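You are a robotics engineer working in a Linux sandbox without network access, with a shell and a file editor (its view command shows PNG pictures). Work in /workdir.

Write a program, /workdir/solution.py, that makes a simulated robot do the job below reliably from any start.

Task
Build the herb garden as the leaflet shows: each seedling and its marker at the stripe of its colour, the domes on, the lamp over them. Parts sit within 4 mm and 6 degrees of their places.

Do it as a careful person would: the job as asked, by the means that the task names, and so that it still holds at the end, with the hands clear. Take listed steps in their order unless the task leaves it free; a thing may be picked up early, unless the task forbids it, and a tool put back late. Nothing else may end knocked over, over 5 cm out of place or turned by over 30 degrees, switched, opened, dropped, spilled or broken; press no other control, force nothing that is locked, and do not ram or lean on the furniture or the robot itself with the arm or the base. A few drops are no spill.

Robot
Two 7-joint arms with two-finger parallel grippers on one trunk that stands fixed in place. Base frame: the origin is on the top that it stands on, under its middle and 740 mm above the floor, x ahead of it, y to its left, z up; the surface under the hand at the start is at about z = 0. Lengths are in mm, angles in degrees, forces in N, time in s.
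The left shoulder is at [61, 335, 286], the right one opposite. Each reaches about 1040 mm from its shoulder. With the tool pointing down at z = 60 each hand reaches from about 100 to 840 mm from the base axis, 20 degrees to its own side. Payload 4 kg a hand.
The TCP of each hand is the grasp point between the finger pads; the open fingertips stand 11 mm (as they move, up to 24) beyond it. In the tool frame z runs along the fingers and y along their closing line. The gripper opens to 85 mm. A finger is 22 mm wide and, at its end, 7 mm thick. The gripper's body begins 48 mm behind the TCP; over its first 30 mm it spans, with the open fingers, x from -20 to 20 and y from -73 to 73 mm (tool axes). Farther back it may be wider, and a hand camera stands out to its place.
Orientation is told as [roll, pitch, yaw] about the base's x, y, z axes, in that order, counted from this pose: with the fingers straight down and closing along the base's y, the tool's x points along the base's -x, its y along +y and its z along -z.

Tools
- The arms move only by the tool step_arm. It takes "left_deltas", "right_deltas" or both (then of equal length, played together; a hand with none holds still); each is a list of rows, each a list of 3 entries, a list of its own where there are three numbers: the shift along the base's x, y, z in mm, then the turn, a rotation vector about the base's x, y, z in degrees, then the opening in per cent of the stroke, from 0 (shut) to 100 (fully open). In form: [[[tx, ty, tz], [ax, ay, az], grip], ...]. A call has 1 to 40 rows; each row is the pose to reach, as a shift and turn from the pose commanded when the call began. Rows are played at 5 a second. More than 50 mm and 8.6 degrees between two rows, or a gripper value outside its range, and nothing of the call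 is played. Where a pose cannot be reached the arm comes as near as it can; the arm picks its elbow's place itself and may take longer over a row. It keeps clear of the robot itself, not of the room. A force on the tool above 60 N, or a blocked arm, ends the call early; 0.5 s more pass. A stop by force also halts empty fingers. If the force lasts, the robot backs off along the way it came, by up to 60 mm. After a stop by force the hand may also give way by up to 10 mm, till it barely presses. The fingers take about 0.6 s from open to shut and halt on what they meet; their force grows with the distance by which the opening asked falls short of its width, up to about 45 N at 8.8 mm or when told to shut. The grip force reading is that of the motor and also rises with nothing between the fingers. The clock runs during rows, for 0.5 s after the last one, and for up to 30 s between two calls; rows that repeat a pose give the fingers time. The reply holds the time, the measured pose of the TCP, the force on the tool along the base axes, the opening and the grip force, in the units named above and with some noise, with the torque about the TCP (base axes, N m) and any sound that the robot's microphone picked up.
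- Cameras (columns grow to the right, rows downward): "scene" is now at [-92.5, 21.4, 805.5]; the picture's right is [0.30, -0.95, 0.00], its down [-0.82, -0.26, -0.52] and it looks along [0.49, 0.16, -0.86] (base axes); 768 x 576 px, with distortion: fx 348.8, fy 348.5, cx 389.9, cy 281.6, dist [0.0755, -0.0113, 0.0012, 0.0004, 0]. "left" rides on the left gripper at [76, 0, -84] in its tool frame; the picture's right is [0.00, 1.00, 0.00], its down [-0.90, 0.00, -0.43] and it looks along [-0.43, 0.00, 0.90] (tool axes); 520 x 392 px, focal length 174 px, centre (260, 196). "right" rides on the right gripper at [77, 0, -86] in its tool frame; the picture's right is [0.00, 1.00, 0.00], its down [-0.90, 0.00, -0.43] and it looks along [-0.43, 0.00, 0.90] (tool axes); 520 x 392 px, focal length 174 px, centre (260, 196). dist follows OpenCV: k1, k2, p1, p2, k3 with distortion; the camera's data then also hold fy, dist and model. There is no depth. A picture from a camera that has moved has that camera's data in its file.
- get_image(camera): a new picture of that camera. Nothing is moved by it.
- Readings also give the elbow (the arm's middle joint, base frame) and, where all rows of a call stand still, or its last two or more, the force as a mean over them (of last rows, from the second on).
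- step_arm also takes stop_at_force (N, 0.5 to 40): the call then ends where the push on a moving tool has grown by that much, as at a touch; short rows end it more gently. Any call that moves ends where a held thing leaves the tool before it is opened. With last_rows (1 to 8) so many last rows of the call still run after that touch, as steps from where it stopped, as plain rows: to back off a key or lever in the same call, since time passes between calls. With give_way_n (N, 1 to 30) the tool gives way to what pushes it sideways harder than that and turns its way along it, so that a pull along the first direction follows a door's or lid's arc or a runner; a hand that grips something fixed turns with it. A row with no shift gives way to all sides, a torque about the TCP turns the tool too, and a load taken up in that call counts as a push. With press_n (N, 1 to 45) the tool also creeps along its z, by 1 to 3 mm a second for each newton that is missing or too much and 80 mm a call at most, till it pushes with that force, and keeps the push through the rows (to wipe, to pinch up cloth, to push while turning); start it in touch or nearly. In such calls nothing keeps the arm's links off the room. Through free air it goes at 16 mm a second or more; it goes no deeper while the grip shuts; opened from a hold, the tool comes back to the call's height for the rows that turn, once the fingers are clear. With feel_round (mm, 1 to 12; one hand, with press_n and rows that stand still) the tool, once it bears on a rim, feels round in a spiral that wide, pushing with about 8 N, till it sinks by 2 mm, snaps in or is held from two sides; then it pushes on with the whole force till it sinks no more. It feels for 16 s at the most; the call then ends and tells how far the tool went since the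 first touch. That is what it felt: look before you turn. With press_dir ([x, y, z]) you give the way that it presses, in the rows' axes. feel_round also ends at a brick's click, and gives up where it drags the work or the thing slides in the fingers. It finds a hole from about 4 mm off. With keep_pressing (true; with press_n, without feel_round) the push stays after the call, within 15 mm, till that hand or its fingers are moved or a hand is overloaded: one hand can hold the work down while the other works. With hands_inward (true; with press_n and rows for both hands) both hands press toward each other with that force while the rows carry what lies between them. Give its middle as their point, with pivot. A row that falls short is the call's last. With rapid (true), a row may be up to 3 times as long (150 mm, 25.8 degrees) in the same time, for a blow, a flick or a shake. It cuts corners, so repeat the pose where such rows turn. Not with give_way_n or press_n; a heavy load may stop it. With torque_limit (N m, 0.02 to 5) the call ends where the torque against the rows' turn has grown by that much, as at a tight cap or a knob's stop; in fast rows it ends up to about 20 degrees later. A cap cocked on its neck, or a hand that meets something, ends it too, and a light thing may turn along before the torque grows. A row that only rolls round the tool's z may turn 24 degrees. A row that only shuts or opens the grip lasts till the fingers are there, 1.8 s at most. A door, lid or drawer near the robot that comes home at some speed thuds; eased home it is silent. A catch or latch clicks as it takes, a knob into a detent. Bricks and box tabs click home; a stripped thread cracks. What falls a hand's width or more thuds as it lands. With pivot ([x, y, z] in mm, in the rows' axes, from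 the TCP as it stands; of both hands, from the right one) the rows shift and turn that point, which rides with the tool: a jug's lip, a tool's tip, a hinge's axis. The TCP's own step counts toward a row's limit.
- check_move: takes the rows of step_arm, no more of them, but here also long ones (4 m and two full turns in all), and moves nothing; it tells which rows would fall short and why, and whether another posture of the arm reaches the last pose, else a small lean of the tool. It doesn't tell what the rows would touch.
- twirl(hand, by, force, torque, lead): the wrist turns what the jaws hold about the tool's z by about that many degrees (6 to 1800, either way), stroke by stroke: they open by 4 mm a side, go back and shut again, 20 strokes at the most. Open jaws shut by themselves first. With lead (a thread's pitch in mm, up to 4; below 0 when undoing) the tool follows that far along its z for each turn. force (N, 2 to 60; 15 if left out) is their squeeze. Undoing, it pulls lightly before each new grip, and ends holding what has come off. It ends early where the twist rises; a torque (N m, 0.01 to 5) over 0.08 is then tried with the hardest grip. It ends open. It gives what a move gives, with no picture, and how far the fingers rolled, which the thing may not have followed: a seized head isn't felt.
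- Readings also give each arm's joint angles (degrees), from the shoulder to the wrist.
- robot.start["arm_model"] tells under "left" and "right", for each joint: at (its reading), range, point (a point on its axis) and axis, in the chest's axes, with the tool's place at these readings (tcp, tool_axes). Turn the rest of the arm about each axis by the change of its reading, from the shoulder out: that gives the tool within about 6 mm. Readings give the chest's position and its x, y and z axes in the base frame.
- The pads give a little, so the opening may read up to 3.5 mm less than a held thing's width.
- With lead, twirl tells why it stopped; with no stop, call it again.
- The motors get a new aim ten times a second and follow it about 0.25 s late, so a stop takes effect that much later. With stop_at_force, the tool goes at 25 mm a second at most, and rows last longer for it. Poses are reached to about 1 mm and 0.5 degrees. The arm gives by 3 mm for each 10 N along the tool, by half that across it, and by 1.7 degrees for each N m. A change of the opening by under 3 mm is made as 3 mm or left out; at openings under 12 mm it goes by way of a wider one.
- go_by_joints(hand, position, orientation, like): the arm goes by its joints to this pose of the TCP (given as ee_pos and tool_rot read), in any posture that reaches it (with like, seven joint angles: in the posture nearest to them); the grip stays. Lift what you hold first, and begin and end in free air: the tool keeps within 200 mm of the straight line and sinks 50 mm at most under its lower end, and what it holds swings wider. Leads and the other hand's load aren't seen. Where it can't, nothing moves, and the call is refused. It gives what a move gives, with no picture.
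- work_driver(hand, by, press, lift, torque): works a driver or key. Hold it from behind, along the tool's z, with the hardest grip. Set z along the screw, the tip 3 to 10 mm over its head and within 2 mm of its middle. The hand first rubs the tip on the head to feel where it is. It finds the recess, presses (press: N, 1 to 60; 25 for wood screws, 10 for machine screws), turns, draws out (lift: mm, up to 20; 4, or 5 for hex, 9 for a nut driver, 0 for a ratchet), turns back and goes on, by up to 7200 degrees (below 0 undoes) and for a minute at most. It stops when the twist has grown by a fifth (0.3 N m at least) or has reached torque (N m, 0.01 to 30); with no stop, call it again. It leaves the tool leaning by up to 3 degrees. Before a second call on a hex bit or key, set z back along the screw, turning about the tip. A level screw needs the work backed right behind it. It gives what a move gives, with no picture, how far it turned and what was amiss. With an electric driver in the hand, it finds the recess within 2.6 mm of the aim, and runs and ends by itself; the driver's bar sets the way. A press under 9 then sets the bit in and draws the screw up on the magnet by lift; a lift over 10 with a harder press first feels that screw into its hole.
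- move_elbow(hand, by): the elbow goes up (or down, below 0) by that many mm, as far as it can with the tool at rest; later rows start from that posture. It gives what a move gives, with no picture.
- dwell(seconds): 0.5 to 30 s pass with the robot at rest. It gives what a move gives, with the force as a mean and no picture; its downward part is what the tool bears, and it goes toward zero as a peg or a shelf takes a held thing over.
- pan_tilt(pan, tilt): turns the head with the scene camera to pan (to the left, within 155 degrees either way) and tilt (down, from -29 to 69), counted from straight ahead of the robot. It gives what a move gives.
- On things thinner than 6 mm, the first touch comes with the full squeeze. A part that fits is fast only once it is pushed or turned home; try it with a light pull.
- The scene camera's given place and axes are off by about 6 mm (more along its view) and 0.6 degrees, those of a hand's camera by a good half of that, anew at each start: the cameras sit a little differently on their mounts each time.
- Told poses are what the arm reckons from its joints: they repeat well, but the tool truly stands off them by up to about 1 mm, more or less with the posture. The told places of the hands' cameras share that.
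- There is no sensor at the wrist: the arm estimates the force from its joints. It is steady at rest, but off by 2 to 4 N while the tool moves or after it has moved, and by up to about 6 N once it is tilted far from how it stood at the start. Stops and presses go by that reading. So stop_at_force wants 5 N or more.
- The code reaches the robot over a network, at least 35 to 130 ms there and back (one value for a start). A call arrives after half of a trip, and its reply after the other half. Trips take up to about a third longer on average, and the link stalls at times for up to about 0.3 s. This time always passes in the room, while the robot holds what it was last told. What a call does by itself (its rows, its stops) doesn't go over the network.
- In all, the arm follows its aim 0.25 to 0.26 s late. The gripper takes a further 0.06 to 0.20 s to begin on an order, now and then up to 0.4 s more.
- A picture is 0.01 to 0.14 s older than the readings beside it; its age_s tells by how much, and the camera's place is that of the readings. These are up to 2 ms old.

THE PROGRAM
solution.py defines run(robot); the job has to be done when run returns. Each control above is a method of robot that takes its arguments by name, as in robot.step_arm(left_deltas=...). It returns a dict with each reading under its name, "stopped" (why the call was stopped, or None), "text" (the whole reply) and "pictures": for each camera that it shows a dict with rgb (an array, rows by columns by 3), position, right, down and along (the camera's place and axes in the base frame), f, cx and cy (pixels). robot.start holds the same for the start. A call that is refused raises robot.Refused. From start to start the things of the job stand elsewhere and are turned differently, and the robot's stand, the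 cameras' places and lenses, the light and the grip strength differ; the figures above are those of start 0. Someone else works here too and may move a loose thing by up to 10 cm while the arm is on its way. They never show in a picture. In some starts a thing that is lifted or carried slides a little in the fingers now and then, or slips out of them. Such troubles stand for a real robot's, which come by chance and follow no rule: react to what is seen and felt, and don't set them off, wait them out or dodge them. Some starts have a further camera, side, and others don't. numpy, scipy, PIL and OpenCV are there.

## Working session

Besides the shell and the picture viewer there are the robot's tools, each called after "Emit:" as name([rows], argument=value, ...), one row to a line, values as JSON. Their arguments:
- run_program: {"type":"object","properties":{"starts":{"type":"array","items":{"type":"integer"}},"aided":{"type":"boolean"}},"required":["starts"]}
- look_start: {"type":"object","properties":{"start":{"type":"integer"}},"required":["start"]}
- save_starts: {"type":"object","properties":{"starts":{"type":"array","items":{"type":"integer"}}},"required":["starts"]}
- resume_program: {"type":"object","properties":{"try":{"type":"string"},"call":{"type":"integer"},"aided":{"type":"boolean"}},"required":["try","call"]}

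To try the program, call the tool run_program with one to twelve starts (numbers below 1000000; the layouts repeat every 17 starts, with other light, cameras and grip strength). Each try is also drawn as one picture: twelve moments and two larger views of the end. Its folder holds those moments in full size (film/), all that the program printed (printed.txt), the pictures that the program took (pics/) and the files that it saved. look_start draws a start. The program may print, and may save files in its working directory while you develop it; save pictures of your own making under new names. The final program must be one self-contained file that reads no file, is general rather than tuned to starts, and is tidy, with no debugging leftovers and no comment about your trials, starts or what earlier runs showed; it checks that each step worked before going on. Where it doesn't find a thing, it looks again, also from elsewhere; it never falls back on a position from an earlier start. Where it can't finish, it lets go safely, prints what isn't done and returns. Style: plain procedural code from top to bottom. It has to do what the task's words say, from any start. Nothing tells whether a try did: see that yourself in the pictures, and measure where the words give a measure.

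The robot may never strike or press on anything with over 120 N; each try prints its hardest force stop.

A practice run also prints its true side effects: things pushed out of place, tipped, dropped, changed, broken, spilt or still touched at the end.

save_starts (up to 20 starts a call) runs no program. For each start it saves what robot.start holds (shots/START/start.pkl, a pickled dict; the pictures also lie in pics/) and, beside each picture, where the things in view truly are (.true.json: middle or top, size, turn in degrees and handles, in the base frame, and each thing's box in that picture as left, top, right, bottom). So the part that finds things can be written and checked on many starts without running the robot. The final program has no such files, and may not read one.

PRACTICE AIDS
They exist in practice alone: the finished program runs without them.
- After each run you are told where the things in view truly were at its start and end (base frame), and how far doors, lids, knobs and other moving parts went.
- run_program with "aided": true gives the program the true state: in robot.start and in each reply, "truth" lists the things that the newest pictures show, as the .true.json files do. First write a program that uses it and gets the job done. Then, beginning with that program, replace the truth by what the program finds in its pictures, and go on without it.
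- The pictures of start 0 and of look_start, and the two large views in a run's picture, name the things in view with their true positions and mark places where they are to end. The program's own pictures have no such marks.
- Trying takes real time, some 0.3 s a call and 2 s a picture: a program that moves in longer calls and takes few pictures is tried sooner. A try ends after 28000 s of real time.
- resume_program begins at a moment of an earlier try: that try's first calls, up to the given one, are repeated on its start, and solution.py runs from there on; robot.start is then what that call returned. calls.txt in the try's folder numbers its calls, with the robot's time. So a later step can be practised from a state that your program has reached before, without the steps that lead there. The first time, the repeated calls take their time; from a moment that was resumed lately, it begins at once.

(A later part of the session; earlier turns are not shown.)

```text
    rec tank sp3.0 m0.88 s0.88 n90 d[-0.5, -2.2, -0.3, -0.0, -0.1, -0.1]
  #51 step r t126 n2 [72.3, 154.9, 113.9] [0.2, 15.4, -11.7] F[-1.3, 2.1, 0.4] w6.8 q[64, 38, -23, 96, -2, 46, 88] 
  #52 step r t129 n12 [72.5, 155.6, 94.4] [0.2, 15.4, -11.6] F[-0.9, -0.1, 2.5] w6.8 q[64, 40, -23, 97, -1, 44, 88] stopped in row 11 (right hand): the force on the tool changed by as much as
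   depth 0 [ 0.3  0.9 -0.1  0.1 -0.   0. ]
  #53 step r t130 n2 [72.5, 155.5, 94.4] [0.2, 15.4, -11.7] F[-0.8, 0.1, 1.7] w16.7 q[64, 40, -23, 97, -1, 43, 88] 
  #54 step r t132 n6 [72.3, 155.0, 149.9] [0.3, 15.4, -11.6] F[-1.0, -0.2, 0.4] w16.7 q[63, 35, -24, 94, -2, 51, 86] 
  #55 picture right
    rec tank sp3.0 m0.96 s0.96 n113 d[0.7, 2.0, -0.1, 0.0, -0.0, -0.1]
    rec float sp2.0 m0.10 s0.86 n25 d[-0.7, -1.3, -0.4, -0.2, -0.7, 0.0]
   seated float 0.86 [-0.7 -1.3 -0.4 -0.2 -0.7  0. ]
== deck call 55 t 132 wall 350
    grasp deck left [73.0, 347.0, 33.0, 24.0, 45.0, -0.0] at [40.0, -21.0, 33.0] 0.1s
  #56 step r t138 n23 [379.5, -331.3, 329.8] [0.0, 0.2, -90.3] F[-1.1, 2.3, 0.9] w16.7 q[6, 2, 7, 101, 0, 78, 91] 
  #57 step l t144 n27 [186.0, 443.6, 124.8] [0.0, -45.2, -83.7] F[1.1, 1.4, 2.0] w22.4 q[-33, 47, 60, 126, -36, 84, 27] 
  #58 picture left
    rec deck sp3.0 m0.93 s0.93 n383 d[-0.3, 0.0, 0.1, -0.0, 0.1, -0.1]
    rec deck sp3.0 m0.93 s0.93 n383 d[-0.0, 0.0, 0.1, -0.0, 0.1, 0.0]
  #59 step l t144 n1 [186.2, 443.2, 124.9] [0.0, -44.9, -83.6] F[0.4, 1.4, 1.8] w22.4 q[-33, 47, 60, 127, -36, 84, 27] 
  #60 step l t148 n18 [186.4, 444.1, 36.5] [0.0, -45.0, -83.6] F[0.5, 1.3, 2.2] w22.0 q[-38, 60, 51, 127, -47, 76, 35] 
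  #61 picture left
    rec deck sp3.0 m0.96 s0.96 n387 d[-0.2, 0.1, -0.1, -0.1, 0.0, 0.0]
  #62 step l t150 n2 [186.3, 443.7, 32.9] [0.0, -44.9, -83.6] F[0.4, 1.1, 3.0] w22.0 q[-38, 61, 51, 127, -48, 75, 35] 
  #63 step l t151 n2 [186.4, 443.6, 33.0] [0.0, -45.0, -83.6] F[0.6, 1.5, 3.5] w6.1 q[-38, 61, 51, 127, -48, 75, 35] 
  #64 step l t153 n6 [186.4, 443.4, 92.8] [0.1, -44.9, -83.7] F[0.1, 1.4, 0.6] w6.1 q[-35, 51, 56, 127, -40, 80, 30] 
  #65 step l t159 n30 [157.1, 197.7, 139.7] [-0.3, -44.9, 78.3] F[0.7, -0.7, -2.2] w6.1 q[91, 32, 13, 124, 12, 67, 16] 
  #66 picture left
    held deck [0.97, 0.97, 0.97] d[1.0, 0.0, 2.2, -0.3, -2.8, 0.2]
    rec tank sp3.0 m0.32 s0.32 n40 d[-1.7, -3.0, -0.0, 0.0, -0.0, 1.5]
deck: the tank is not where it was
Not done: the deck and all steps after it.
== end t 159 wall 419

start 37: the program ran to its end; ended at 401 s after 228 calls; force stops 0; side effects: none; picture: runs/019_start37/film.png
truly, at the start (base frame, mm): herb garden tank middle [300.0, -220.0, 31.0], turned 67.0 degrees; water level float middle [480.0, -36.0, 37.0], turned -169.0 degrees; planting deck middle [240.0, 153.0, 11.0], turned -34.0 degrees; wick pot middle [212.0, -455.0, 26.0], turned 44.0 degrees; basil seedling middle [305.0, -490.0, 40.0], turned -180.0 degrees; basil marker middle [446.0, 44.0, 33.0], turned -104.0 degrees; seedling dome middle [480.0, -408.0, 30.0], turned 62.0 degrees; wick pot middle [251.0, -576.0, 26.0], turned -155.0 degrees; thyme seedling middle [390.0, -583.0, 40.0], turned 53.0 degrees; thyme marker middle [471.0, 145.0, 33.0], turned -104.0 degrees; seedling dome middle [535.0, -552.0, 30.0], turned 32.0 degrees; wick pot middle [275.0, -707.0, 26.0], turned 101.0 degrees; chives seedling middle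 [316.0, -429.0, 40.0], turned -16.0 degrees; chives marker middle [459.0, 95.0, 33.0], turned -104.0 degrees; seedling dome middle [519.0, -715.0, 30.0], turned -163.0 degrees; lamp post middle [484.0, 194.0, 101.0], turned -104.0 degrees
truly, at the end (base frame, mm): herb garden tank middle [300.0, -220.0, 31.0], turned 67.0 degrees; water level float middle [324.0, -101.0, 45.0], turned -163.0 degrees; planting deck middle [312.0, -226.0, 63.0], turned 67.0 degrees; wick pot middle [270.0, -295.0, 46.0], turned 88.0 degrees; basil seedling middle [269.0, -295.0, 64.0], turned 177.0 degrees; basil marker middle [319.0, -316.0, 61.0], turned 67.0 degrees; seedling dome middle [480.0, -408.0, 30.0], turned 62.0 degrees; wick pot middle [332.0, -148.0, 46.0], turned -65.0 degrees; thyme seedling middle [301.0, -222.0, 64.0], turned 109.0 degrees; thyme marker middle [350.0, -241.0, 61.0], turned 67.0 degrees; seedling dome middle [535.0, -552.0, 30.0], turned 32.0 degrees; wick pot middle [301.0, -221.0, 46.0], turned 113.0 degrees; chives seedling middle [332.0, -148.0, 64.0], turned 37.0 degrees; chives marker middle [459.0, 95.0, 33.0], turned -104.0 degrees; seedling dome middle [519.0, -715.0, 30.0], turned -163.0 degrees; lamp post middle [483.0, 194.0, 101.0], turned -104.0 degrees
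1] F[0.0, 1.7, -1.0] w4.1 q[43, 40, 1, 93, 28, 64, 45] 
  #217 step r t382 n12 [361.3, -440.2, 330.3] [-0.5, -0.1, -150.0] F[-1.8, -1.8, 1.2] w13.9 q[-8, 2, 13, 100, -1, 78, 51] 
  #218 step l t387 n26 [352.5, -235.4, 178.3] [-0.2, -30.0, -113.1] F[1.7, 1.2, -1.0] w4.1 q[63, 43, 24, 79, -52, 60, -87] 
  #219 picture left
    held thyme marker [0.83, 0.91, 0.8] d[0.5, 0.5, -0.6, -0.2, 0.7, 0.1]
    rec deck sp3.0 m0.88 s0.88 n224 d[-0.0, 0.0, 0.3, 0.0, 0.0, -0.1]
  #220 step l t388 n1 [353.2, -235.4, 168.3] [-0.2, -30.5, -113.2] F[2.0, 1.8, 1.9] w4.1 q[62, 43, 23, 80, -53, 58, -85] 
  #221 step l t391 n10 [353.0, -235.3, 119.6] [-0.1, -30.5, -113.2] F[0.5, 1.5, 0.1] w4.1 q[61, 47, 20, 82, -56, 54, -80] 
  #222 picture left
    held thyme marker [0.91, 0.92, 0.92] d[0.3, 0.4, -0.5, 0.0, 0.5, 0.1]
    rec deck sp3.0 m0.86 s0.86 n148 d[0.0, 0.1, 0.1, -0.0, -0.0, 0.0]
  #223 step l t392 n2 [353.2, -235.2, 116.2] [-0.2, -30.5, -113.2] F[0.5, 2.0, 1.7] w4.1 q[61, 47, 20, 82, -56, 53, -80] 
  #224 step l t396 n14 [352.9, -235.2, 90.5] [-0.1, -30.4, -112.7] F[4.1, -1.2, 2.8] w4.1 q[60, 49, 19, 84, -58, 50, -77] stopped in row 14 (left hand): the force on the tool changed by as much as 
   depth 0 [ 0.1 -0.1 -0.7 -0.1  0.1  0.3]
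  #225 step l t397 n2 [352.9, -235.2, 90.3] [-0.1, -30.4, -112.7] F[4.2, -1.4, 1.9] w13.9 q[60, 49, 19, 84, -58, 50, -77] 
  #226 step l t398 n6 [352.3, -235.2, 145.8] [-0.1, -30.4, -112.8] F[3.5, 1.1, -0.7] w13.9 q[62, 44, 21, 82, -54, 55, -83] 
  #227 picture left
    rec deck sp3.0 m0.88 s0.88 n188 d[-0.3, 0.3, -0.1, 0.1, 0.0, -0.0]
    rec thyme marker sp2.0 m0.86 s0.86 n66 d[1.2, 2.0, 0.8, -1.3, 0.4, 0.5]
   seated thyme marker 0.86 [ 1.2  2.   0.8 -1.3  0.4  0.5]
== chives marker call 227 t 398 wall 902
    grasp chives marker right [42.0, 512.0, 63.0, -147.0, 15.0, 0.0] at [3.0, 0.0, 55.0] 0.1s
chives marker: the other arm is in the way
  #228 step l t401 n7 [353.0, -234.8, 215.9] [-0.1, -30.4, -112.8] F[2.3, 2.3, -1.3] w13.9 q[62, 40, 23, 76, -49, 62, -91] 
    grasp chives marker right [42.0, 512.0, 63.0, -147.0, 15.0, 0.0] at [3.0, 0.0, 55.0] 0.1s
chives marker: the other arm is in the way
    grasp chives marker right [42.0, 512.0, 63.0, -147.0, 15.0, 0.0] at [3.0, 0.0, 55.0] 0.1s
chives marker: the other arm is in the way
    grasp chives marker right [42.0, 512.0, 63.0, -147.0, 15.0, 0.0] at [3.0, 0.0, 55.0] 0.1s
chives marker: the other arm is in the way
Not done: the chives marker and all steps after it.
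== end t 401 wall 904

start 38: the program ran to its end; ended at 618 s after 350 calls; force stops 0; side effects: none; picture: runs/019_start38/film.png
truly, at the start (base frame, mm): herb garden tank middle [327.0, -23.0, 31.0], turned -90.0 degrees; water level float middle [160.0, 59.0, 37.0], turned -168.0 degrees; planting deck middle [302.0, 349.0, 11.0], turned 108.0 degrees; wick pot middle [183.0, -118.0, 26.0], turned -97.0 degrees; basil seedling middle [371.0, -363.0, 40.0], turned 142.0 degrees; basil marker middle [511.0, 150.0, 33.0], turned -88.0 degrees; seedling dome middle [490.0, -263.0, 30.0], turned -100.0 degrees; wick pot middle [270.0, -287.0, 26.0], turned -116.0 degrees; thyme seedling middle [287.0, -550.0, 40.0], turned 92.0 degrees; thyme marker middle [507.0, 254.0, 33.0], turned -88.0 degrees; seedling dome middle [651.0, -351.0, 30.0], turned 3.0 degrees; wick pot middle [306.0, -461.0, 26.0], turned 48.0 degrees; chives seedling middle [388.0, -211.0, 40.0], turned 180.0 degrees; chives marker middle [509.0, 202.0, 33.0], turned -88.0 degrees; seedling dome middle [593.0, -457.0, 30.0], turned -10.0 degrees; lamp post middle [505.0, 304.0, 101.0], turned -88.0 degrees
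truly, at the end (base frame, mm): herb garden tank middle [327.0, -23.0, 31.0], turned -90.0 degrees; water level float middle [351.0, -141.0, 45.0], turned 147.0 degrees; planting deck middle [315.0, -22.0, 63.0], turned -90.0 degrees; wick pot middle [327.0, -103.0, 46.0], turned -88.0 degrees; basil seedling middle [328.0, 57.0, 64.0], turned -162.0 degrees; basil marker middle [273.0, 58.0, 61.0], turned -90.0 degrees; seedling dome middle [327.0, 58.0, 91.0], turned -58.0 degrees; wick pot middle [328.0, 58.0, 46.0], turned -92.0 degrees; thyme seedling middle [326.0, -23.0, 64.0], turned 29.0 degrees; thyme marker middle [273.0, -23.0, 61.0], turned -90.0 degrees; seedling dome middle [327.0, -102.0, 91.0], turned 43.0 degrees; wick pot middle [327.0, -22.0, 46.0], turned 133.0 degrees; chives seedling middle [327.0, -103.0, 64.0], turned -156.0 degrees; chives marker middle [273.0, -102.0, 61.0], turned -90.0 degrees; seedling dome middle [327.0, -22.0, 91.0], turned 51.0 degrees; lamp post middle [388.0, -23.0, 115.0], turned -90.0 degrees
0, -0.2]
    rec lamp sp3.0 m0.76 s0.76 n153 d[0.0, 0.0, -0.3, 0.0, 0.0, -0.0]
  #335 step r t596 n1 [470.8, -84.7, 160.2] [0.2, 0.1, 102.0] F[0.6, 1.0, 1.1] w48.9 q[35, 31, 7, 93, -4, 56, -105] 
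  #336 step r t602 n26 [470.3, -85.0, 31.3] [-0.1, -0.1, 101.7] F[0.4, 0.5, 1.3] w48.9 q[35, 43, 6, 100, -7, 37, -103] 
  #337 picture right
    rec lamp sp3.0 m0.73 s0.73 n33 d[1.1, 0.3, -0.6, -0.0, 0.0, 0.5]
  #338 step r t603 n2 [472.3, -83.7, 27.1] [-0.2, -0.1, 102.2] F[0.1, 1.2, 0.6] w48.9 q[34, 44, 6, 100, -7, 37, -102] 
  #339 step r t604 n2 [472.1, -83.7, 27.0] [-0.2, -0.1, 102.2] F[0.2, 1.0, 0.8] w32.0 q[34, 44, 6, 100, -7, 37, -102] 
  #340 step r t606 n6 [472.4, -84.2, 87.1] [-0.2, 0.0, 102.2] F[0.3, 0.9, 0.6] w32.0 q[35, 38, 7, 98, -6, 45, -103] 
  #341 step r t609 n11 [325.8, -54.4, 263.1] [0.0, -0.1, 89.9] F[1.3, 1.1, 0.7] w32.0 q[51, 13, 7, 100, -2, 67, -134] 
  #342 picture right
    held lamp [0.94, 0.93, 0.91] d[-0.5, 0.2, 0.4, -0.1, 0.6, -0.1]
    rec deck sp3.0 m0.94 s0.94 n69 d[0.6, 0.9, 0.1, -0.0, 0.0, 0.0]
    rec post sp0.8 m0.83 s0.83 n38 d[-0.2, 0.0, -0.0, 0.2, -0.0, 0.0]
  #343 step r t610 n1 [327.0, -55.0, 253.0] [-0.1, -0.9, 89.9] F[-1.1, 0.6, 0.3] w32.0 q[50, 13, 7, 102, -2, 64, -133] 
  #344 step r t611 n2 [327.0, -55.2, 243.4] [-0.1, -0.9, 89.9] F[0.1, 1.0, 0.2] w32.0 q[50, 14, 7, 103, -2, 63, -133] 
  #345 picture right
    held lamp [0.69, 0.72, 0.71] d[-0.5, -0.8, 0.2, -0.1, 0.4, 0.0]
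    rec deck sp3.0 m0.94 s0.94 n82 d[0.3, -0.1, 0.3, -0.0, 0.0, -0.0]
    rec post sp0.8 m0.68 s0.68 n35 d[-0.4, 0.1, 0.0, 0.2, -0.0, 0.1]
  #346 step r t612 n2 [325.3, -56.4, 240.3] [0.0, -0.8, 89.9] F[0.0, 1.6, 0.0] w32.0 q[50, 14, 6, 104, -2, 62, -133] 
  #347 step r t615 n13 [326.3, -55.2, 215.6] [-0.6, -1.5, 89.9] F[0.6, 1.4, 2.8] w32.0 q[50, 15, 6, 107, -3, 56, -133] stopped in row 13 (right hand): the force on the tool changed by as much as
   depth 0 [ 1.1  0.9 -1.6  0.5 -0.5 -0.2]
  #348 step r t616 n2 [326.4, -55.1, 215.5] [0.0, -1.0, 89.9] F[1.6, 1.5, 1.2] w42.1 q[50, 15, 6, 107, -3, 57, -133] 
  #349 step r t618 n6 [325.6, -55.4, 270.4] [-0.1, -1.1, 89.9] F[0.6, 0.8, 0.2] w42.1 q[50, 12, 6, 100, -2, 67, -133] 
  #350 picture right
    rec deck sp3.0 m0.90 s0.91 n187 d[-0.0, 0.2, 0.0, 0.0, 0.0, 0.1]
    rec post sp0.8 m0.67 s0.67 n24 d[-0.2, 0.1, -0.0, -0.4, -0.8, -0.0]
    rec lamp sp2.0 m0.82 s0.82 n88 d[0.0, -0.2, -3.4, 0.0, -1.2, 0.7]
   seated lamp 0.82 [ 0.  -0.2 -3.4  0.  -1.2  0.7]
The herb garden is built.
== end t 618 wall 1302

start 39: the program ran to its end; ended at 150 s after 61 calls; force stops 0; side effects: none; picture: runs/019_start39/film.png
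truly, at the start (base frame, mm): herb garden tank middle [237.0, -30.0, 31.0], turned -82.0 degrees; water level float middle [-13.0, 177.0, 37.0], turned -41.0 degrees; planting deck middle [198.0, 281.0, 11.0], turned -92.0 degrees; wick pot middle [360.0, -471.0, 26.0], turned -127.0 degrees; basil seedling middle [211.0, -227.0, 40.0], turned -107.0 degrees; basil marker middle [313.0, 238.0, 33.0], turned -94.0 degrees; seedling dome middle [356.0, -232.0, 30.0], turned 110.0 degrees; wick pot middle [23.0, -427.0, 26.0], turned 83.0 degrees; thyme seedling middle [259.0, -378.0, 40.0], turned 79.0 degrees; thyme marker middle [321.0, 342.0, 33.0], turned -94.0 degrees; seedling dome middle [348.0, -330.0, 30.0], turned -95.0 degrees; wick pot middle [50.0, -204.0, 26.0], turned -77.0 degrees; chives seedling middle [231.0, -310.0, 40.0], turned -53.0 degrees; chives marker middle [317.0, 290.0, 33.0], turned -94.0 degrees; seedling dome middle [472.0, -373.0, 30.0], turned 19.0 degrees; lamp post middle [324.0, 392.0, 101.0], turned -94.0 degrees
truly, at the end (base frame, mm): herb garden tank middle [237.0, -30.0, 31.0], turned -82.0 degrees; water level float middle [278.0, -143.0, 45.0], turned -75.0 degrees; planting deck middle [198.0, 281.0, 11.0], turned -92.0 degrees; wick pot middle [360.0, -471.0, 26.0], turned -127.0 degrees; basil seedling middle [211.0, -227.0, 40.0], turned -107.0 degrees; basil marker middle [313.0, 238.0, 33.0], turned -94.0 degrees; seedling dome middle [356.0, -232.0, 30.0], turned 110.0 degrees; wick pot middle [23.0, -427.0, 26.0], turned 83.0 degrees; thyme seedling middle [259.0, -378.0, 40.0], turned 79.0 degrees; thyme marker middle [321.0, 342.0, 33.0], turned -94.0 degrees; seedling dome middle [348.0, -330.0, 30.0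], turned -95.0 degrees; wick pot middle [50.0, -204.0, 26.0], turned -77.0 degrees; chives seedling middle [231.0, -310.0, 40.0], turned -53.0 degrees; chives marker middle [317.0, 290.0, 33.0], turned -94.0 degrees; seedling dome middle [472.0, -373.0, 30.0], turned 19.0 degrees; lamp post middle [324.0, 392.0, 101.0], turned -94.0 degrees
.3, -0.1, -0.5] w6.9 q[99, 43, 29, 102, -63, 58, -49] 
  #49 step r t129 n6 [-6.4, 175.9, 146.8] [-0.2, -29.6, 163.1] F[-0.3, -1.9, -1.8] w6.9 q[100, 37, 31, 100, -57, 62, -57] 
  #50 step r t135 n19 [282.3, -148.3, 189.5] [0.2, -29.6, 128.2] F[-1.9, 0.5, -0.8] w6.9 q[54, 21, 56, 124, -41, 73, -26] 
  #51 picture right
    held float [0.91, 0.92, 0.94] d[-1.5, -0.7, 1.9, 0.2, -1.3, -0.1]
    rec tank sp3.0 m0.83 s0.83 n257 d[0.1, 1.0, -1.6, -0.0, 0.2, 0.2]
  #52 step r t136 n1 [282.3, -147.9, 179.4] [0.5, -28.5, 128.0] F[0.6, 0.2, 1.0] w6.9 q[54, 22, 55, 124, -42, 71, -26] 
  #53 step r t139 n13 [282.5, -148.0, 117.0] [0.5, -28.5, 128.0] F[-1.9, -0.8, 0.1] w6.9 q[48, 31, 50, 129, -51, 65, -14] 
  #54 picture right
    held float [0.96, 0.94, 0.96] d[-0.3, -0.7, -0.6, 0.3, 0.4, -0.2]
    rec tank sp3.0 m0.84 s0.84 n199 d[0.1, -0.3, -0.8, -0.1, 0.1, -0.2]
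  #55 step r t140 n2 [282.3, -148.2, 113.4] [0.6, -29.9, 128.0] F[0.3, 0.2, 0.7] w6.9 q[46, 33, 49, 129, -52, 66, -12] 
  #56 step r t142 n12 [282.2, -148.7, 94.9] [0.6, -29.9, 128.0] F[0.7, -1.9, 2.3] w6.9 q[45, 36, 48, 130, -55, 64, -8] stopped in row 10 (right hand): the force on the tool changed by as much as
   depth 0 [ 0.  -0.7  1.3 -0.2 -0.1  0.1]
  #57 step r t144 n2 [282.2, -148.7, 94.9] [0.6, -29.9, 128.0] F[0.5, -1.7, 1.5] w16.8 q[45, 36, 48, 130, -55, 64, -8] 
  #58 step r t146 n6 [282.2, -148.7, 150.2] [0.7, -30.0, 127.8] F[1.2, 0.3, -2.9] w16.8 q[49, 27, 52, 126, -46, 69, -19] 
  #59 picture right
    rec tank sp3.0 m0.78 s0.78 n229 d[0.1, 0.1, -1.3, -0.0, 0.2, 0.2]
    rec float sp2.0 m0.10 s0.86 n36 d[-0.2, -0.9, -1.9, 0.9, 0.9, -0.0]
   seated float 0.86 [-0.2 -0.9 -1.9  0.9  0.9 -0. ]
== deck call 59 t 146 wall 403
    grasp deck right [80.0, 581.0, 32.0, -81.0, 0.0, 0.0] at [40.0, -34.0, 32.0] 0.1s
  #60 step r t147 n3 [281.9, -148.5, 279.7] [0.6, -29.9, 127.7] F[0.3, -0.3, -0.8] w22.0 q[60, 9, 57, 114, -32, 82, -44] 
  #61 go_b r t150 n0 [283.0, -148.8, 279.5] [0.9, -30.1, 127.7] F[0.6, -1.1, -1.2] w22.0 q[12, 7, 1, 112, -27, 78, -52] 
deck: the other arm is in the way
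    grasp deck right [80.0, 581.0, 32.0, -81.0, 0.0, 0.0] at [40.0, -34.0, 32.0] 0.1s
deck: the other arm is in the way
    grasp deck right [80.0, 581.0, 32.0, -81.0, 0.0, 0.0] at [40.0, -34.0, 32.0] 0.1s
deck: the other arm is in the way
    grasp deck right [80.0, 581.0, 32.0, -81.0, 0.0, 0.0] at [40.0, -34.0, 32.0] 0.1s
deck: the other arm is in the way
Not done: the deck and all steps after it.
== end t 150 wall 413

start 40: the program ran to its end; ended at 204 s after 101 calls; force stops 0; side effects: none; picture: runs/019_start40/film.png
truly, at the start (base frame, mm): herb garden tank middle [345.0, -222.0, 31.0], turned -89.0 degrees; water level float middle [403.0, -13.0, 37.0], turned 151.0 degrees; planting deck middle [195.0, 86.0, 11.0], turned -105.0 degrees; wick pot middle [174.0, -367.0, 26.0], turned 75.0 degrees; basil seedling middle [206.0, -533.0, 40.0], turned 116.0 degrees; basil marker middle [503.0, 22.0, 33.0], turned -79.0 degrees; seedling dome middle [504.0, -332.0, 30.0], turned -100.0 degrees; wick pot middle [458.0, -541.0, 26.0], turned 153.0 degrees; thyme seedling middle [432.0, -652.0, 40.0], turned -64.0 degrees; thyme marker middle [482.0, 124.0, 33.0], turned -79.0 degrees; seedling dome middle [362.0, -524.0, 30.0], turned -71.0 degrees; wick pot middle [357.0, -653.0, 26.0], turned 9.0 degrees; chives seedling middle [344.0, -422.0, 40.0], turned -169.0 degrees; chives marker middle [492.0, 73.0, 33.0], turned -79.0 degrees; seedling dome middle [529.0, -682.0, 30.0], turned -153.0 degrees; lamp post middle [472.0, 173.0, 101.0], turned -79.0 degrees
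truly, at the end (base frame, mm): herb garden tank middle [345.0, -222.0, 31.0], turned -89.0 degrees; water level float middle [372.0, -341.0, 45.0], turned 110.0 degrees; planting deck middle [332.0, -222.0, 63.0], turned -89.0 degrees; wick pot middle [174.0, -367.0, 26.0], turned 75.0 degrees; basil seedling middle [206.0, -533.0, 40.0], turned 116.0 degrees; basil marker middle [503.0, 22.0, 33.0], turned -79.0 degrees; seedling dome middle [504.0, -332.0, 30.0], turned -100.0 degrees; wick pot middle [344.0, -142.0, 46.0], turned -140.0 degrees; thyme seedling middle [432.0, -652.0, 40.0], turned -64.0 degrees; thyme marker middle [482.0, 124.0, 33.0], turned -79.0 degrees; seedling dome middle [362.0, -524.0, 30.0], turned -71.0 degrees; wick pot middle [357.0, -653.0, 26.0], turned 9.0 degrees; chives seedling middle [344.0, -422.0, 40.0], turned -169.0 degrees; chives marker middle [492.0, 73.0, 33.0], turned -79.0 degrees; seedling dome middle [529.0, -682.0, 30.0], turned -153.0 degrees; lamp post middle [472.0, 173.0, 101.0], turned -79.0 degrees
0.6, 0.1] w63.6 q[-3, 42, 39, 105, -36, 45, 24] 
  #89 step r t183 n2 [458.8, -540.8, 63.5] [0.0, 0.1, 143.8] F[-1.9, 0.9, 2.7] w43.9 q[-3, 42, 39, 105, -36, 46, 24] 
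  #90 step r t185 n6 [458.3, -540.9, 123.4] [0.0, 0.1, 143.8] F[-0.9, 0.5, -0.2] w43.9 q[1, 37, 44, 102, -31, 54, 20] 
  #91 step r t189 n17 [343.7, -141.9, 167.6] [0.2, 0.3, -149.2] F[-0.8, -0.5, -0.5] w43.9 q[56, 16, 28, 119, -10, 47, 8] 
  #92 picture right
    held pot 1 [0.66, 0.68, 0.67] d[0.4, -0.7, -1.0, 0.1, 0.8, 0.0]
    rec deck sp3.0 m0.91 s0.91 n199 d[-1.3, 0.0, 0.0, 0.0, 0.0, 0.0]
  #93 step r t190 n1 [344.3, -142.5, 156.5] [0.0, -0.4, -149.4] F[0.5, 0.5, -0.9] w43.9 q[55, 18, 27, 119, -11, 46, 10] 
  #94 step r t192 n6 [344.3, -142.6, 127.9] [0.0, -0.6, -149.3] F[-2.3, 0.8, 0.0] w43.9 q[53, 21, 25, 121, -13, 41, 12] 
  #95 picture right
    held pot 1 [0.66, 0.66, 0.66] d[0.2, -0.7, -0.8, 0.2, 0.8, 0.0]
    rec deck sp3.0 m0.96 s0.96 n156 d[0.2, 0.1, -0.3, 0.0, -0.0, 0.0]
  #96 step r t193 n2 [344.5, -142.0, 124.6] [0.0, -0.6, -149.3] F[-2.2, 1.0, 0.0] w43.9 q[53, 21, 25, 122, -14, 40, 12] 
  #97 step r t197 n20 [344.8, -142.2, 83.5] [0.1, -0.5, -149.3] F[-1.1, -1.1, 0.0] w43.9 q[51, 27, 23, 124, -19, 33, 17] stopped in row 20 (right hand): the force on the tool changed by as much as
   depth 0 [ 0.4 -0.  -0.3  0.1 -0.1 -0.1]
  #98 step r t198 n2 [344.8, -142.2, 83.4] [0.1, -0.5, -149.3] F[-1.0, -1.0, -0.7] w57.2 q[51, 27, 23, 124, -19, 33, 17] 
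  #99 step r t200 n6 [345.3, -141.4, 138.2] [0.0, -0.4, -149.3] F[-0.2, -0.5, -1.1] w57.2 q[54, 20, 27, 120, -13, 43, 12] 
  #100 picture right
    rec deck sp3.0 m0.87 s0.87 n230 d[0.2, 0.0, -0.2, -0.0, -0.0, -0.1]
    rec pot 1 sp2.0 m0.87 s0.87 n136 d[0.3, -0.5, -2.2, 0.3, 0.0, 0.0]
   seated pot 1 0.87 [ 0.3 -0.5 -2.2  0.3  0.   0. ]
== pot 2 call 100 t 200 wall 528
    grasp pot 2 left [-75.0, 656.0, 66.0, -55.0, -15.0, 0.0] at [1.0, 1.0, 66.0] 0.8s
pot 2: no free way for the left hand
  #101 step r t204 n7 [345.2, -141.9, 208.3] [0.0, -0.5, -149.3] F[-0.9, 0.6, -0.8] w57.2 q[57, 12, 28, 114, -7, 56, 6] 
    grasp pot 2 left [-75.0, 656.0, 66.0, -55.0, -15.0, 0.0] at [1.0, 1.0, 66.0] 0.8s
pot 2: no free way for the left hand
    grasp pot 2 left [-75.0, 656.0, 66.0, -55.0, -15.0, 0.0] at [1.0, 1.0, 66.0] 0.8s
pot 2: no free way for the left hand
    grasp pot 2 left [-75.0, 656.0, 66.0, -55.0, -15.0, 0.0] at [1.0, 1.0, 66.0] 0.8s
pot 2: no free way for the left hand
Not done: the pot 2 and all steps after it.
== end t 204 wall 537

start 41: the program ran to its end; ended at 664 s after 368 calls; force stops 0; side effects: none; picture: runs/019_start41/film.png
truly, at the start (base frame, mm): herb garden tank middle [251.0, 202.0, 31.0], turned 64.0 degrees; water level float middle [653.0, 473.0, 37.0], turned 0.0 degrees; planting deck middle [206.0, 550.0, 11.0], turned 60.0 degrees; wick pot middle [144.0, -8.0, 26.0], turned 79.0 degrees; basil seedling middle [349.0, -119.0, 40.0], turned 116.0 degrees; basil marker middle [469.0, 462.0, 33.0], turned -94.0 degrees; seedling dome middle [483.0, -25.0, 30.0], turned -70.0 degrees; wick pot middle [116.0, -182.0, 26.0], turned -54.0 degrees; thyme seedling middle [312.0, -239.0, 40.0], turned 41.0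 degrees; thyme marker middle [477.0, 565.0, 33.0], turned -94.0 degrees; seedling dome middle [442.0, -117.0, 30.0], turned -109.0 degrees; wick pot middle [213.0, -115.0, 26.0], turned 75.0 degrees; chives seedling middle [358.0, -30.0, 40.0], turned -106.0 degrees; chives marker middle [473.0, 513.0, 33.0], turned -94.0 degrees; seedling dome middle [548.0, -183.0, 30.0], turned 33.0 degrees; lamp post middle [481.0, 615.0, 101.0], turned -94.0 degrees
truly, at the end (base frame, mm): herb garden tank middle [251.0, 200.0, 31.0], turned 64.0 degrees; water level float middle [281.0, 316.0, 45.0], turned -157.0 degrees; planting deck middle [261.0, 194.0, 63.0], turned 64.0 degrees; wick pot middle [215.0, 127.0, 46.0], turned 77.0 degrees; basil seedling middle [215.0, 128.0, 64.0], turned 156.0 degrees; basil marker middle [264.0, 104.0, 61.0], turned -116.0 degrees; seedling dome middle [251.0, 200.0, 91.0], turned -42.0 degrees; thyme seedling middle [252.0, 200.0, 64.0], turned 17.0 degrees; thyme marker middle [299.0, 175.0, 61.0], turned -116.0 degrees; seedling dome middle [216.0, 128.0, 91.0], turned -71.0 degrees; wick pot middle [251.0, 199.0, 46.0], turned 51.0 degrees; chives seedling middle [286.0, 272.0, 64.0], turned -88.0 degrees; chives marker middle [335.0, 247.0, 61.0], turned -116.0 degrees; seedling dome middle [286.0, 272.0, 91.0], turned 80.0 degrees; lamp post middle [196.0, 226.0, 115.0], turned -26.0 degrees; grow lamp head middle [228.0, 210.0, 200.0], turned 64.0 degrees
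.0 m0.88 s0.88 n152 d[0.0, -0.0, -0.0, 0.0, 0.0, 0.0]
  #353 step l t638 n1 [442.3, 120.9, 160.4] [0.1, -0.3, 100.7] F[0.2, 0.7, -0.5] w48.8 q[19, 28, -13, 101, 8, 53, 43] 
  #354 step l t644 n26 [442.2, 121.1, 30.8] [0.1, -0.4, 100.7] F[0.5, -0.3, 2.3] w48.8 q[22, 41, -10, 108, 12, 33, 40] 
  #355 picture left
    rec lamp sp3.0 m0.71 s0.71 n50 d[1.1, 0.2, -0.2, -0.0, -0.0, 0.4]
  #356 step l t645 n2 [444.2, 121.3, 26.4] [0.1, 0.0, 100.7] F[0.1, -0.7, -0.2] w48.8 q[22, 41, -10, 108, 12, 32, 40] 
  #357 step l t646 n2 [444.5, 121.5, 26.9] [-0.1, 0.2, 100.7] F[0.0, 0.3, 0.7] w32.0 q[21, 41, -10, 108, 12, 32, 40] 
  #358 step l t648 n6 [444.3, 121.8, 87.0] [-0.1, 0.2, 100.7] F[0.3, 0.2, 0.5] w32.0 q[20, 34, -12, 106, 11, 41, 41] 
  #359 step l t654 n26 [264.3, 227.7, 262.3] [-0.2, -0.2, -116.4] F[0.0, -0.5, -0.1] w32.0 q[22, -8, -4, 122, -1, 66, -89] 
  #360 picture left
    held lamp [0.82, 0.86, 0.8] d[-0.3, -0.4, 0.2, -0.1, 0.8, -0.2]
    rec deck sp3.0 m0.90 s0.90 n78 d[0.2, -0.1, 0.1, -0.0, -0.0, 0.0]
    rec post sp0.8 m0.99 s0.99 n28 d[-0.2, 0.2, -0.0, 0.1, -0.1, -0.1]
  #361 step l t655 n1 [264.6, 227.8, 251.6] [-0.1, -0.4, -116.7] F[0.8, -0.2, 0.4] w32.0 q[22, -7, -4, 124, -1, 63, -88] 
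  #362 step l t656 n2 [264.9, 227.9, 243.1] [0.0, -0.5, -116.6] F[-0.1, -0.7, 0.1] w32.0 q[21, -6, -4, 125, -1, 61, -88] 
  #363 picture left
    held lamp [0.82, 0.61, 0.92] d[-0.3, -0.4, 0.2, -0.1, 0.7, -0.2]
    rec deck sp3.0 m0.90 s0.90 n77 d[-0.0, -0.0, 0.1, -0.0, -0.0, 0.1]
    rec post sp0.8 m0.99 s0.99 n29 d[-0.1, -0.1, -0.0, 0.1, -0.2, -0.1]
  #364 step l t657 n1 [263.9, 227.7, 240.4] [0.0, -0.5, -116.6] F[1.0, -0.5, 0.9] w32.0 q[22, -6, -4, 126, -1, 61, -88] 
  #365 step l t660 n13 [264.0, 226.8, 216.2] [-0.4, -0.2, -116.7] F[1.5, -0.3, 2.4] w32.0 q[22, -4, -4, 128, -1, 56, -89] stopped in row 13 (left hand): the force on the tool changed by as much as 
   depth 0 [-0.2 -0.4 -1.2  0.2  0.4 -0. ]
  #366 step l t662 n2 [263.9, 227.2, 216.0] [0.1, -0.1, -116.7] F[0.1, 0.3, 1.5] w41.9 q[22, -4, -4, 129, 0, 55, -89] 
  #367 step l t664 n6 [264.2, 227.4, 271.6] [0.1, 0.0, -116.7] F[-0.3, -0.5, 1.2] w41.9 q[21, -8, -4, 121, -1, 67, -88] 
  #368 picture left
    rec deck sp3.0 m0.80 s0.80 n218 d[-0.2, -0.1, 0.3, -0.0, -0.0, -0.0]
    rec post sp0.8 m0.94 s0.98 n21 d[0.1, -0.3, -0.0, 1.0, 0.6, -0.0]
    rec lamp sp2.0 m0.90 s0.90 n83 d[1.5, 1.3, -3.5, 0.2, 3.4, 0.4]
   seated lamp 0.9 [ 1.5  1.3 -3.5  0.2  3.4  0.4]
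The herb garden is built.
== end t 664 wall 1355

start 42: the program ran to its end; ended at 635 s after 405 calls; force stops 0; side effects: hg post is still touched; picture: runs/019_start42/film.png
truly, at the start (base frame, mm): herb garden tank middle [332.0, 80.0, 31.0], turned -90.0 degrees; water level float middle [334.0, 277.0, 37.0], turned 105.0 degrees; planting deck middle [251.0, 466.0, 11.0], turned -111.0 degrees; wick pot middle [208.0, -352.0, 26.0], turned -67.0 degrees; basil seedling middle [396.0, -285.0, 40.0], turned 37.0 degrees; basil marker middle [408.0, 292.0, 33.0], turned -87.0 degrees; seedling dome middle [397.0, -182.0, 30.0], turned 31.0 degrees; wick pot middle [187.0, -69.0, 26.0], turned 114.0 degrees; thyme seedling middle [440.0, -401.0, 40.0], turned -168.0 degrees; thyme marker middle [402.0, 396.0, 33.0], turned -87.0 degrees; seedling dome middle [499.0, -129.0, 30.0], turned 147.0 degrees; wick pot middle [311.0, -301.0, 26.0], turned -76.0 degrees; chives seedling middle [281.0, -102.0, 40.0], turned -118.0 degrees; chives marker middle [405.0, 344.0, 33.0], turned -87.0 degrees; seedling dome middle [552.0, -261.0, 30.0], turned -95.0 degrees; lamp post middle [399.0, 446.0, 101.0], turned -87.0 degrees
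truly, at the end (base frame, mm): herb garden tank middle [332.0, 80.0, 31.0], turned -90.0 degrees; water level float middle [355.0, -37.0, 45.0], turned 64.0 degrees; planting deck middle [319.0, 81.0, 63.0], turned -90.0 degrees; wick pot middle [330.0, 161.0, 46.0], turned -74.0 degrees; basil seedling middle [331.0, 160.0, 64.0], turned 97.0 degrees; basil marker middle [276.0, 161.0, 61.0], turned -90.0 degrees; seedling dome middle [331.0, 81.0, 91.0], turned 60.0 degrees; wick pot middle [331.0, 1.0, 46.0], turned 138.0 degrees; thyme seedling middle [331.0, 81.0, 64.0], turned -100.0 degrees; thyme marker middle [277.0, 82.0, 61.0], turned -90.0 degrees; seedling dome middle [331.0, 160.0, 91.0], turned -177.0 degrees; wick pot middle [331.0, 81.0, 46.0], turned -76.0 degrees; chives seedling middle [330.0, 1.0, 64.0], turned -114.0 degrees; chives marker middle [277.0, 0.0, 61.0], turned -90.0 degrees; seedling dome middle [331.0, 0.0, 91.0], turned -55.0 degrees; lamp post middle [393.0, 81.0, 156.0], turned 180.0 degrees
 89.9] F[-0.6, 0.9, 0.2] w14.0 q[22, 22, -22, 97, 12, 65, 42] stopped in row 5 (left hand): the force on the tool changed by as much as w
   depth 6 [ 0.4 -1.7 35.7 -0.3  0.1 -0.2]
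  #393 step l t624 n2 [392.2, 81.3, 227.5] [-0.1, -3.0, 89.9] F[-0.2, 1.3, -1.4] w14.0 q[22, 22, -22, 97, 12, 65, 42] 
  #394 picture left
    held post [0.75, 0.73, 0.76] d[6.7, 0.5, 0.9, -0.1, 2.0, 0.0]
    rec deck sp3.0 m0.95 s0.95 n200 d[0.4, 0.7, 0.3, -0.1, -0.0, -0.2]
    rec tank sp0.8 m0.65 s0.73 n118 d[0.5, -0.4, -0.2, 0.0, -0.0, 0.1]
  #395 step l t625 n1 [393.3, 83.1, 226.4] [0.4, -3.4, 90.3] F[0.1, -0.4, -1.9] w14.0 q[22, 22, -22, 96, 12, 66, 42] 
  #396 step l t627 n20 [393.0, 83.4, 222.0] [0.5, -3.5, 90.3] F[0.0, -0.5, -0.3] w14.0 q[22, 23, -22, 96, 12, 66, 41] stopped in row 5 (left hand): the force on the tool changed by as much as w
   depth 7 [-0.8  2.3 35.6  0.4  0.2  0.4]
  #397 step l t628 n2 [393.1, 83.1, 227.3] [0.4, -3.4, 90.3] F[1.2, -0.6, -2.2] w14.0 q[22, 22, -22, 96, 12, 66, 42] 
  #398 picture left
    held post [0.78, 0.73, 0.8] d[-3.2, 0.1, 0.7, -0.1, -1.4, -0.0]
    rec deck sp3.0 m0.95 s0.95 n208 d[-0.8, 0.3, -0.1, -0.0, 0.0, -0.1]
    rec tank sp0.8 m0.76 s0.76 n123 d[0.6, -0.5, -0.1, 0.0, -0.0, 0.1]
  #399 step l t629 n2 [392.2, 82.2, 225.6] [0.2, 0.5, 89.8] F[-0.5, 0.6, -1.0] w14.0 q[19, 21, -23, 99, 9, 62, 45] 
  #400 step l t630 n20 [391.9, 81.8, 221.9] [0.2, 0.4, 89.8] F[0.2, 1.1, 0.3] w14.0 q[19, 21, -23, 99, 9, 62, 45] stopped in row 4 (left hand): the force on the tool changed by as much as w
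   depth 8 [-0.4 -0.5 36.3 -0.2 -0.1 -0.2]
  #401 step l t631 n2 [391.8, 82.0, 226.0] [0.2, 0.5, 89.8] F[0.7, 0.4, -2.2] w14.0 q[19, 21, -23, 99, 9, 62, 45] 
  #402 picture left
    held post [0.84, 0.87, 0.83] d[-2.2, 0.1, 0.7, -0.1, -1.0, -0.0]
    rec deck sp3.0 m0.95 s0.95 n212 d[-0.6, 0.6, -0.3, 0.0, 0.0, -0.1]
    rec tank sp0.8 m0.70 s0.89 n111 d[-0.1, -0.5, 0.0, 0.0, -0.0, 0.1]
  #403 step l t632 n1 [392.9, 80.8, 225.8] [0.2, -0.3, 89.8] F[0.5, 0.5, -1.5] w14.0 q[20, 21, -23, 98, 9, 63, 44] 
  #404 step l t634 n20 [392.7, 80.5, 221.5] [0.3, -0.3, 89.8] F[0.2, -0.7, -0.1] w14.0 q[20, 22, -23, 98, 10, 62, 44] stopped in row 4 (left hand): the force on the tool changed by as much as w
   depth 9 [ 0.8 -0.8 36.   0.1  0.  -0.2]
  #405 step l t635 n2 [393.1, 80.3, 226.8] [0.2, -0.3, 89.8] F[-0.1, -0.9, -0.6] w14.0 q[20, 21, -23, 98, 9, 63, 44] 
post: it does not go into its place
Not done: the post and all steps after it.
== end t 635 wall 1363

start 43: the program ran to its end; ended at 213 s after 111 calls; force stops 0; side effects: none; picture: runs/019_start43/film.png
truly, at the start (base frame, mm): herb garden tank middle [311.0, -183.0, 31.0], turned -95.0 degrees; water level float middle [558.0, 4.0, 37.0], turned -108.0 degrees; planting deck middle [232.0, 143.0, 11.0], turned 47.0 degrees; wick pot middle [201.0, -395.0, 26.0], turned 159.0 degrees; basil seedling middle [323.0, -514.0, 40.0], turned 120.0 degrees; basil marker middle [453.0, 44.0, 33.0], turned -89.0 degrees; seedling dome middle [522.0, -368.0, 30.0], turned 110.0 degrees; wick pot middle [576.0, -578.0, 26.0], turned -180.0 degrees; thyme seedling middle [347.0, -586.0, 40.0], turned -99.0 degrees; thyme marker middle [452.0, 148.0, 33.0], turned -89.0 degrees; seedling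 dome middle [443.0, -527.0, 30.0], turned -32.0 degrees; chives seedling middle [348.0, -382.0, 40.0], turned -111.0 degrees; chives marker middle [452.0, 96.0, 33.0], turned -89.0 degrees; seedling dome middle [484.0, -647.0, 30.0], turned 85.0 degrees; lamp post middle [451.0, 198.0, 101.0], turned -89.0 degrees; grow lamp head middle [491.0, -173.0, 13.0], turned -84.0 degrees
truly, at the end (base frame, mm): herb garden tank middle [311.0, -183.0, 31.0], turned -95.0 degrees; water level float middle [323.0, -302.0, 45.0], turned -130.0 degrees; planting deck middle [299.0, -180.0, 63.0], turned -95.0 degrees; wick pot middle [201.0, -395.0, 26.0], turned 159.0 degrees; basil seedling middle [323.0, -514.0, 40.0], turned 120.0 degrees; basil marker middle [453.0, 44.0, 33.0], turned -89.0 degrees; seedling dome middle [522.0, -368.0, 30.0], turned 110.0 degrees; wick pot middle [514.0, -541.0, 26.0], turned -37.0 degrees; thyme seedling middle [347.0, -586.0, 40.0], turned -99.0 degrees; thyme marker middle [452.0, 148.0, 33.0], turned -89.0 degrees; seedling dome middle [441.0, -527.0, 30.0], turned -32.0 degrees; wick pot middle [170.0, -496.0, 26.0], turned 118.0 degrees; chives seedling middle [348.0, -382.0, 40.0], turned -111.0 degrees; chives marker middle [452.0, 96.0, 33.0], turned -89.0 degrees; seedling dome middle [484.0, -647.0, 30.0], turned 85.0 degrees; lamp post middle [451.0, 198.0, 101.0], turned -89.0 degrees
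n164 d[-0.0, 0.0, -0.1, 0.0, -0.0, -0.0]
    rec pot 1 sp5.0 m0.43 s0.43 n164 d[-0.3, -0.1, 0.4, 0.0, -0.1, -0.0]
    rec pot 1 sp3.0 m0.45 s0.45 n164 d[0.0, -0.0, -0.0, 0.0, -0.0, -0.0]
  #102 step r t200 n1 [508.9, -546.7, 124.4] [0.1, -0.1, 40.5] F[-0.1, 0.2, 0.6] w62.8 q[-17, 36, 14, 92, -11, 53, -104] 
  #103 step r t203 n12 [509.3, -546.3, 67.5] [0.2, -0.1, 40.6] F[-0.5, -0.6, 0.9] w62.8 q[-18, 42, 12, 94, -11, 45, -104] 
  #104 picture right
    rec pot 1 sp3.0 m0.27 s0.27 n166 d[1.4, 0.2, 0.2, -0.0, 0.0, 0.0]
    rec pot 1 sp5.0 m0.28 s0.28 n166 d[0.7, -0.5, 0.5, -0.0, 0.0, 0.0]
    rec pot 1 sp3.0 m0.27 s0.27 n165 d[-0.1, -0.2, 0.2, -0.0, 0.0, 0.0]
pot 1: it is not between the fingers
  #105 step r t205 n7 [509.2, -546.8, 138.0] [-0.3, 0.2, 40.5] F[-0.8, 0.7, -0.3] w62.8 q[-17, 35, 14, 91, -10, 55, -105] 
    grasp pot 1 right [-26.0, 499.0, 64.0, -114.0, 0.0, 0.0] at [0.0, 0.0, 64.0] 0.2s
  #106 step r t207 n3 [509.1, -547.0, 124.8] [-0.2, 0.2, 40.5] F[0.0, 0.9, 1.0] w62.8 q[-17, 36, 14, 92, -10, 53, -105] 
  #107 picture right
    rec pot 1 sp3.0 m0.39 s0.39 n164 d[0.2, -0.4, 0.1, 0.0, -0.0, 0.0]
    rec pot 1 sp5.0 m0.40 s0.40 n164 d[-0.8, -0.7, 0.5, 0.0, -0.0, 0.0]
    rec pot 1 sp3.0 m0.40 s0.40 n164 d[0.0, -0.0, 0.0, -0.0, -0.0, -0.0]
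    rec dome 2 sp3.0 m0.95 s0.95 n62 d[0.2, 0.1, -1.0, -0.0, -0.0, -0.0]
    rec dome 3 sp3.0 m0.80 s0.80 n61 d[0.2, -0.0, -0.9, 0.0, 0.0, 0.0]
    rec basil seedling sp3.0 m1.00 s1.00 n124 d[0.4, -0.0, 0.0, -0.0, 0.0, 0.0]
    rec chives seedling sp3.0 m0.97 s0.99 n128 d[0.2, -0.0, -0.2, -0.0, 0.0, 0.0]
    rec pot 1 sp3.0 m0.42 s0.42 n164 d[0.0, 0.0, 0.0, 0.0, -0.0, -0.0]
    rec pot 1 sp5.0 m0.40 s0.40 n164 d[-0.8, -0.7, 0.5, 0.0, -0.0, -0.0]
    rec pot 1 sp3.0 m0.40 s0.40 n164 d[0.0, -0.0, -0.1, -0.0, -0.0, -0.0]
  #108 step r t208 n1 [510.2, -547.1, 125.2] [0.0, -0.2, 40.5] F[-1.6, -0.9, 2.0] w62.8 q[-17, 36, 14, 91, -10, 53, -105] 
  #109 step r t211 n12 [509.5, -547.1, 67.4] [0.1, -0.2, 40.5] F[0.9, 0.5, 0.9] w62.8 q[-19, 42, 12, 94, -11, 45, -104] 
  #110 picture right
    rec pot 1 sp3.0 m0.27 s0.27 n166 d[1.6, 0.7, -0.0, 0.0, -0.0, 0.0]
    rec pot 1 sp5.0 m0.27 s0.27 n166 d[0.8, -1.2, 1.0, 0.0, -0.1, -0.0]
    rec pot 1 sp3.0 m0.25 s0.25 n166 d[0.0, -0.1, 0.0, -0.0, -0.0, -0.0]
pot 1: it is not between the fingers
  #111 step r t213 n7 [509.1, -547.0, 138.3] [0.0, -0.2, 40.5] F[0.6, 0.5, -0.1] w62.8 q[-17, 35, 14, 91, -10, 55, -105] 
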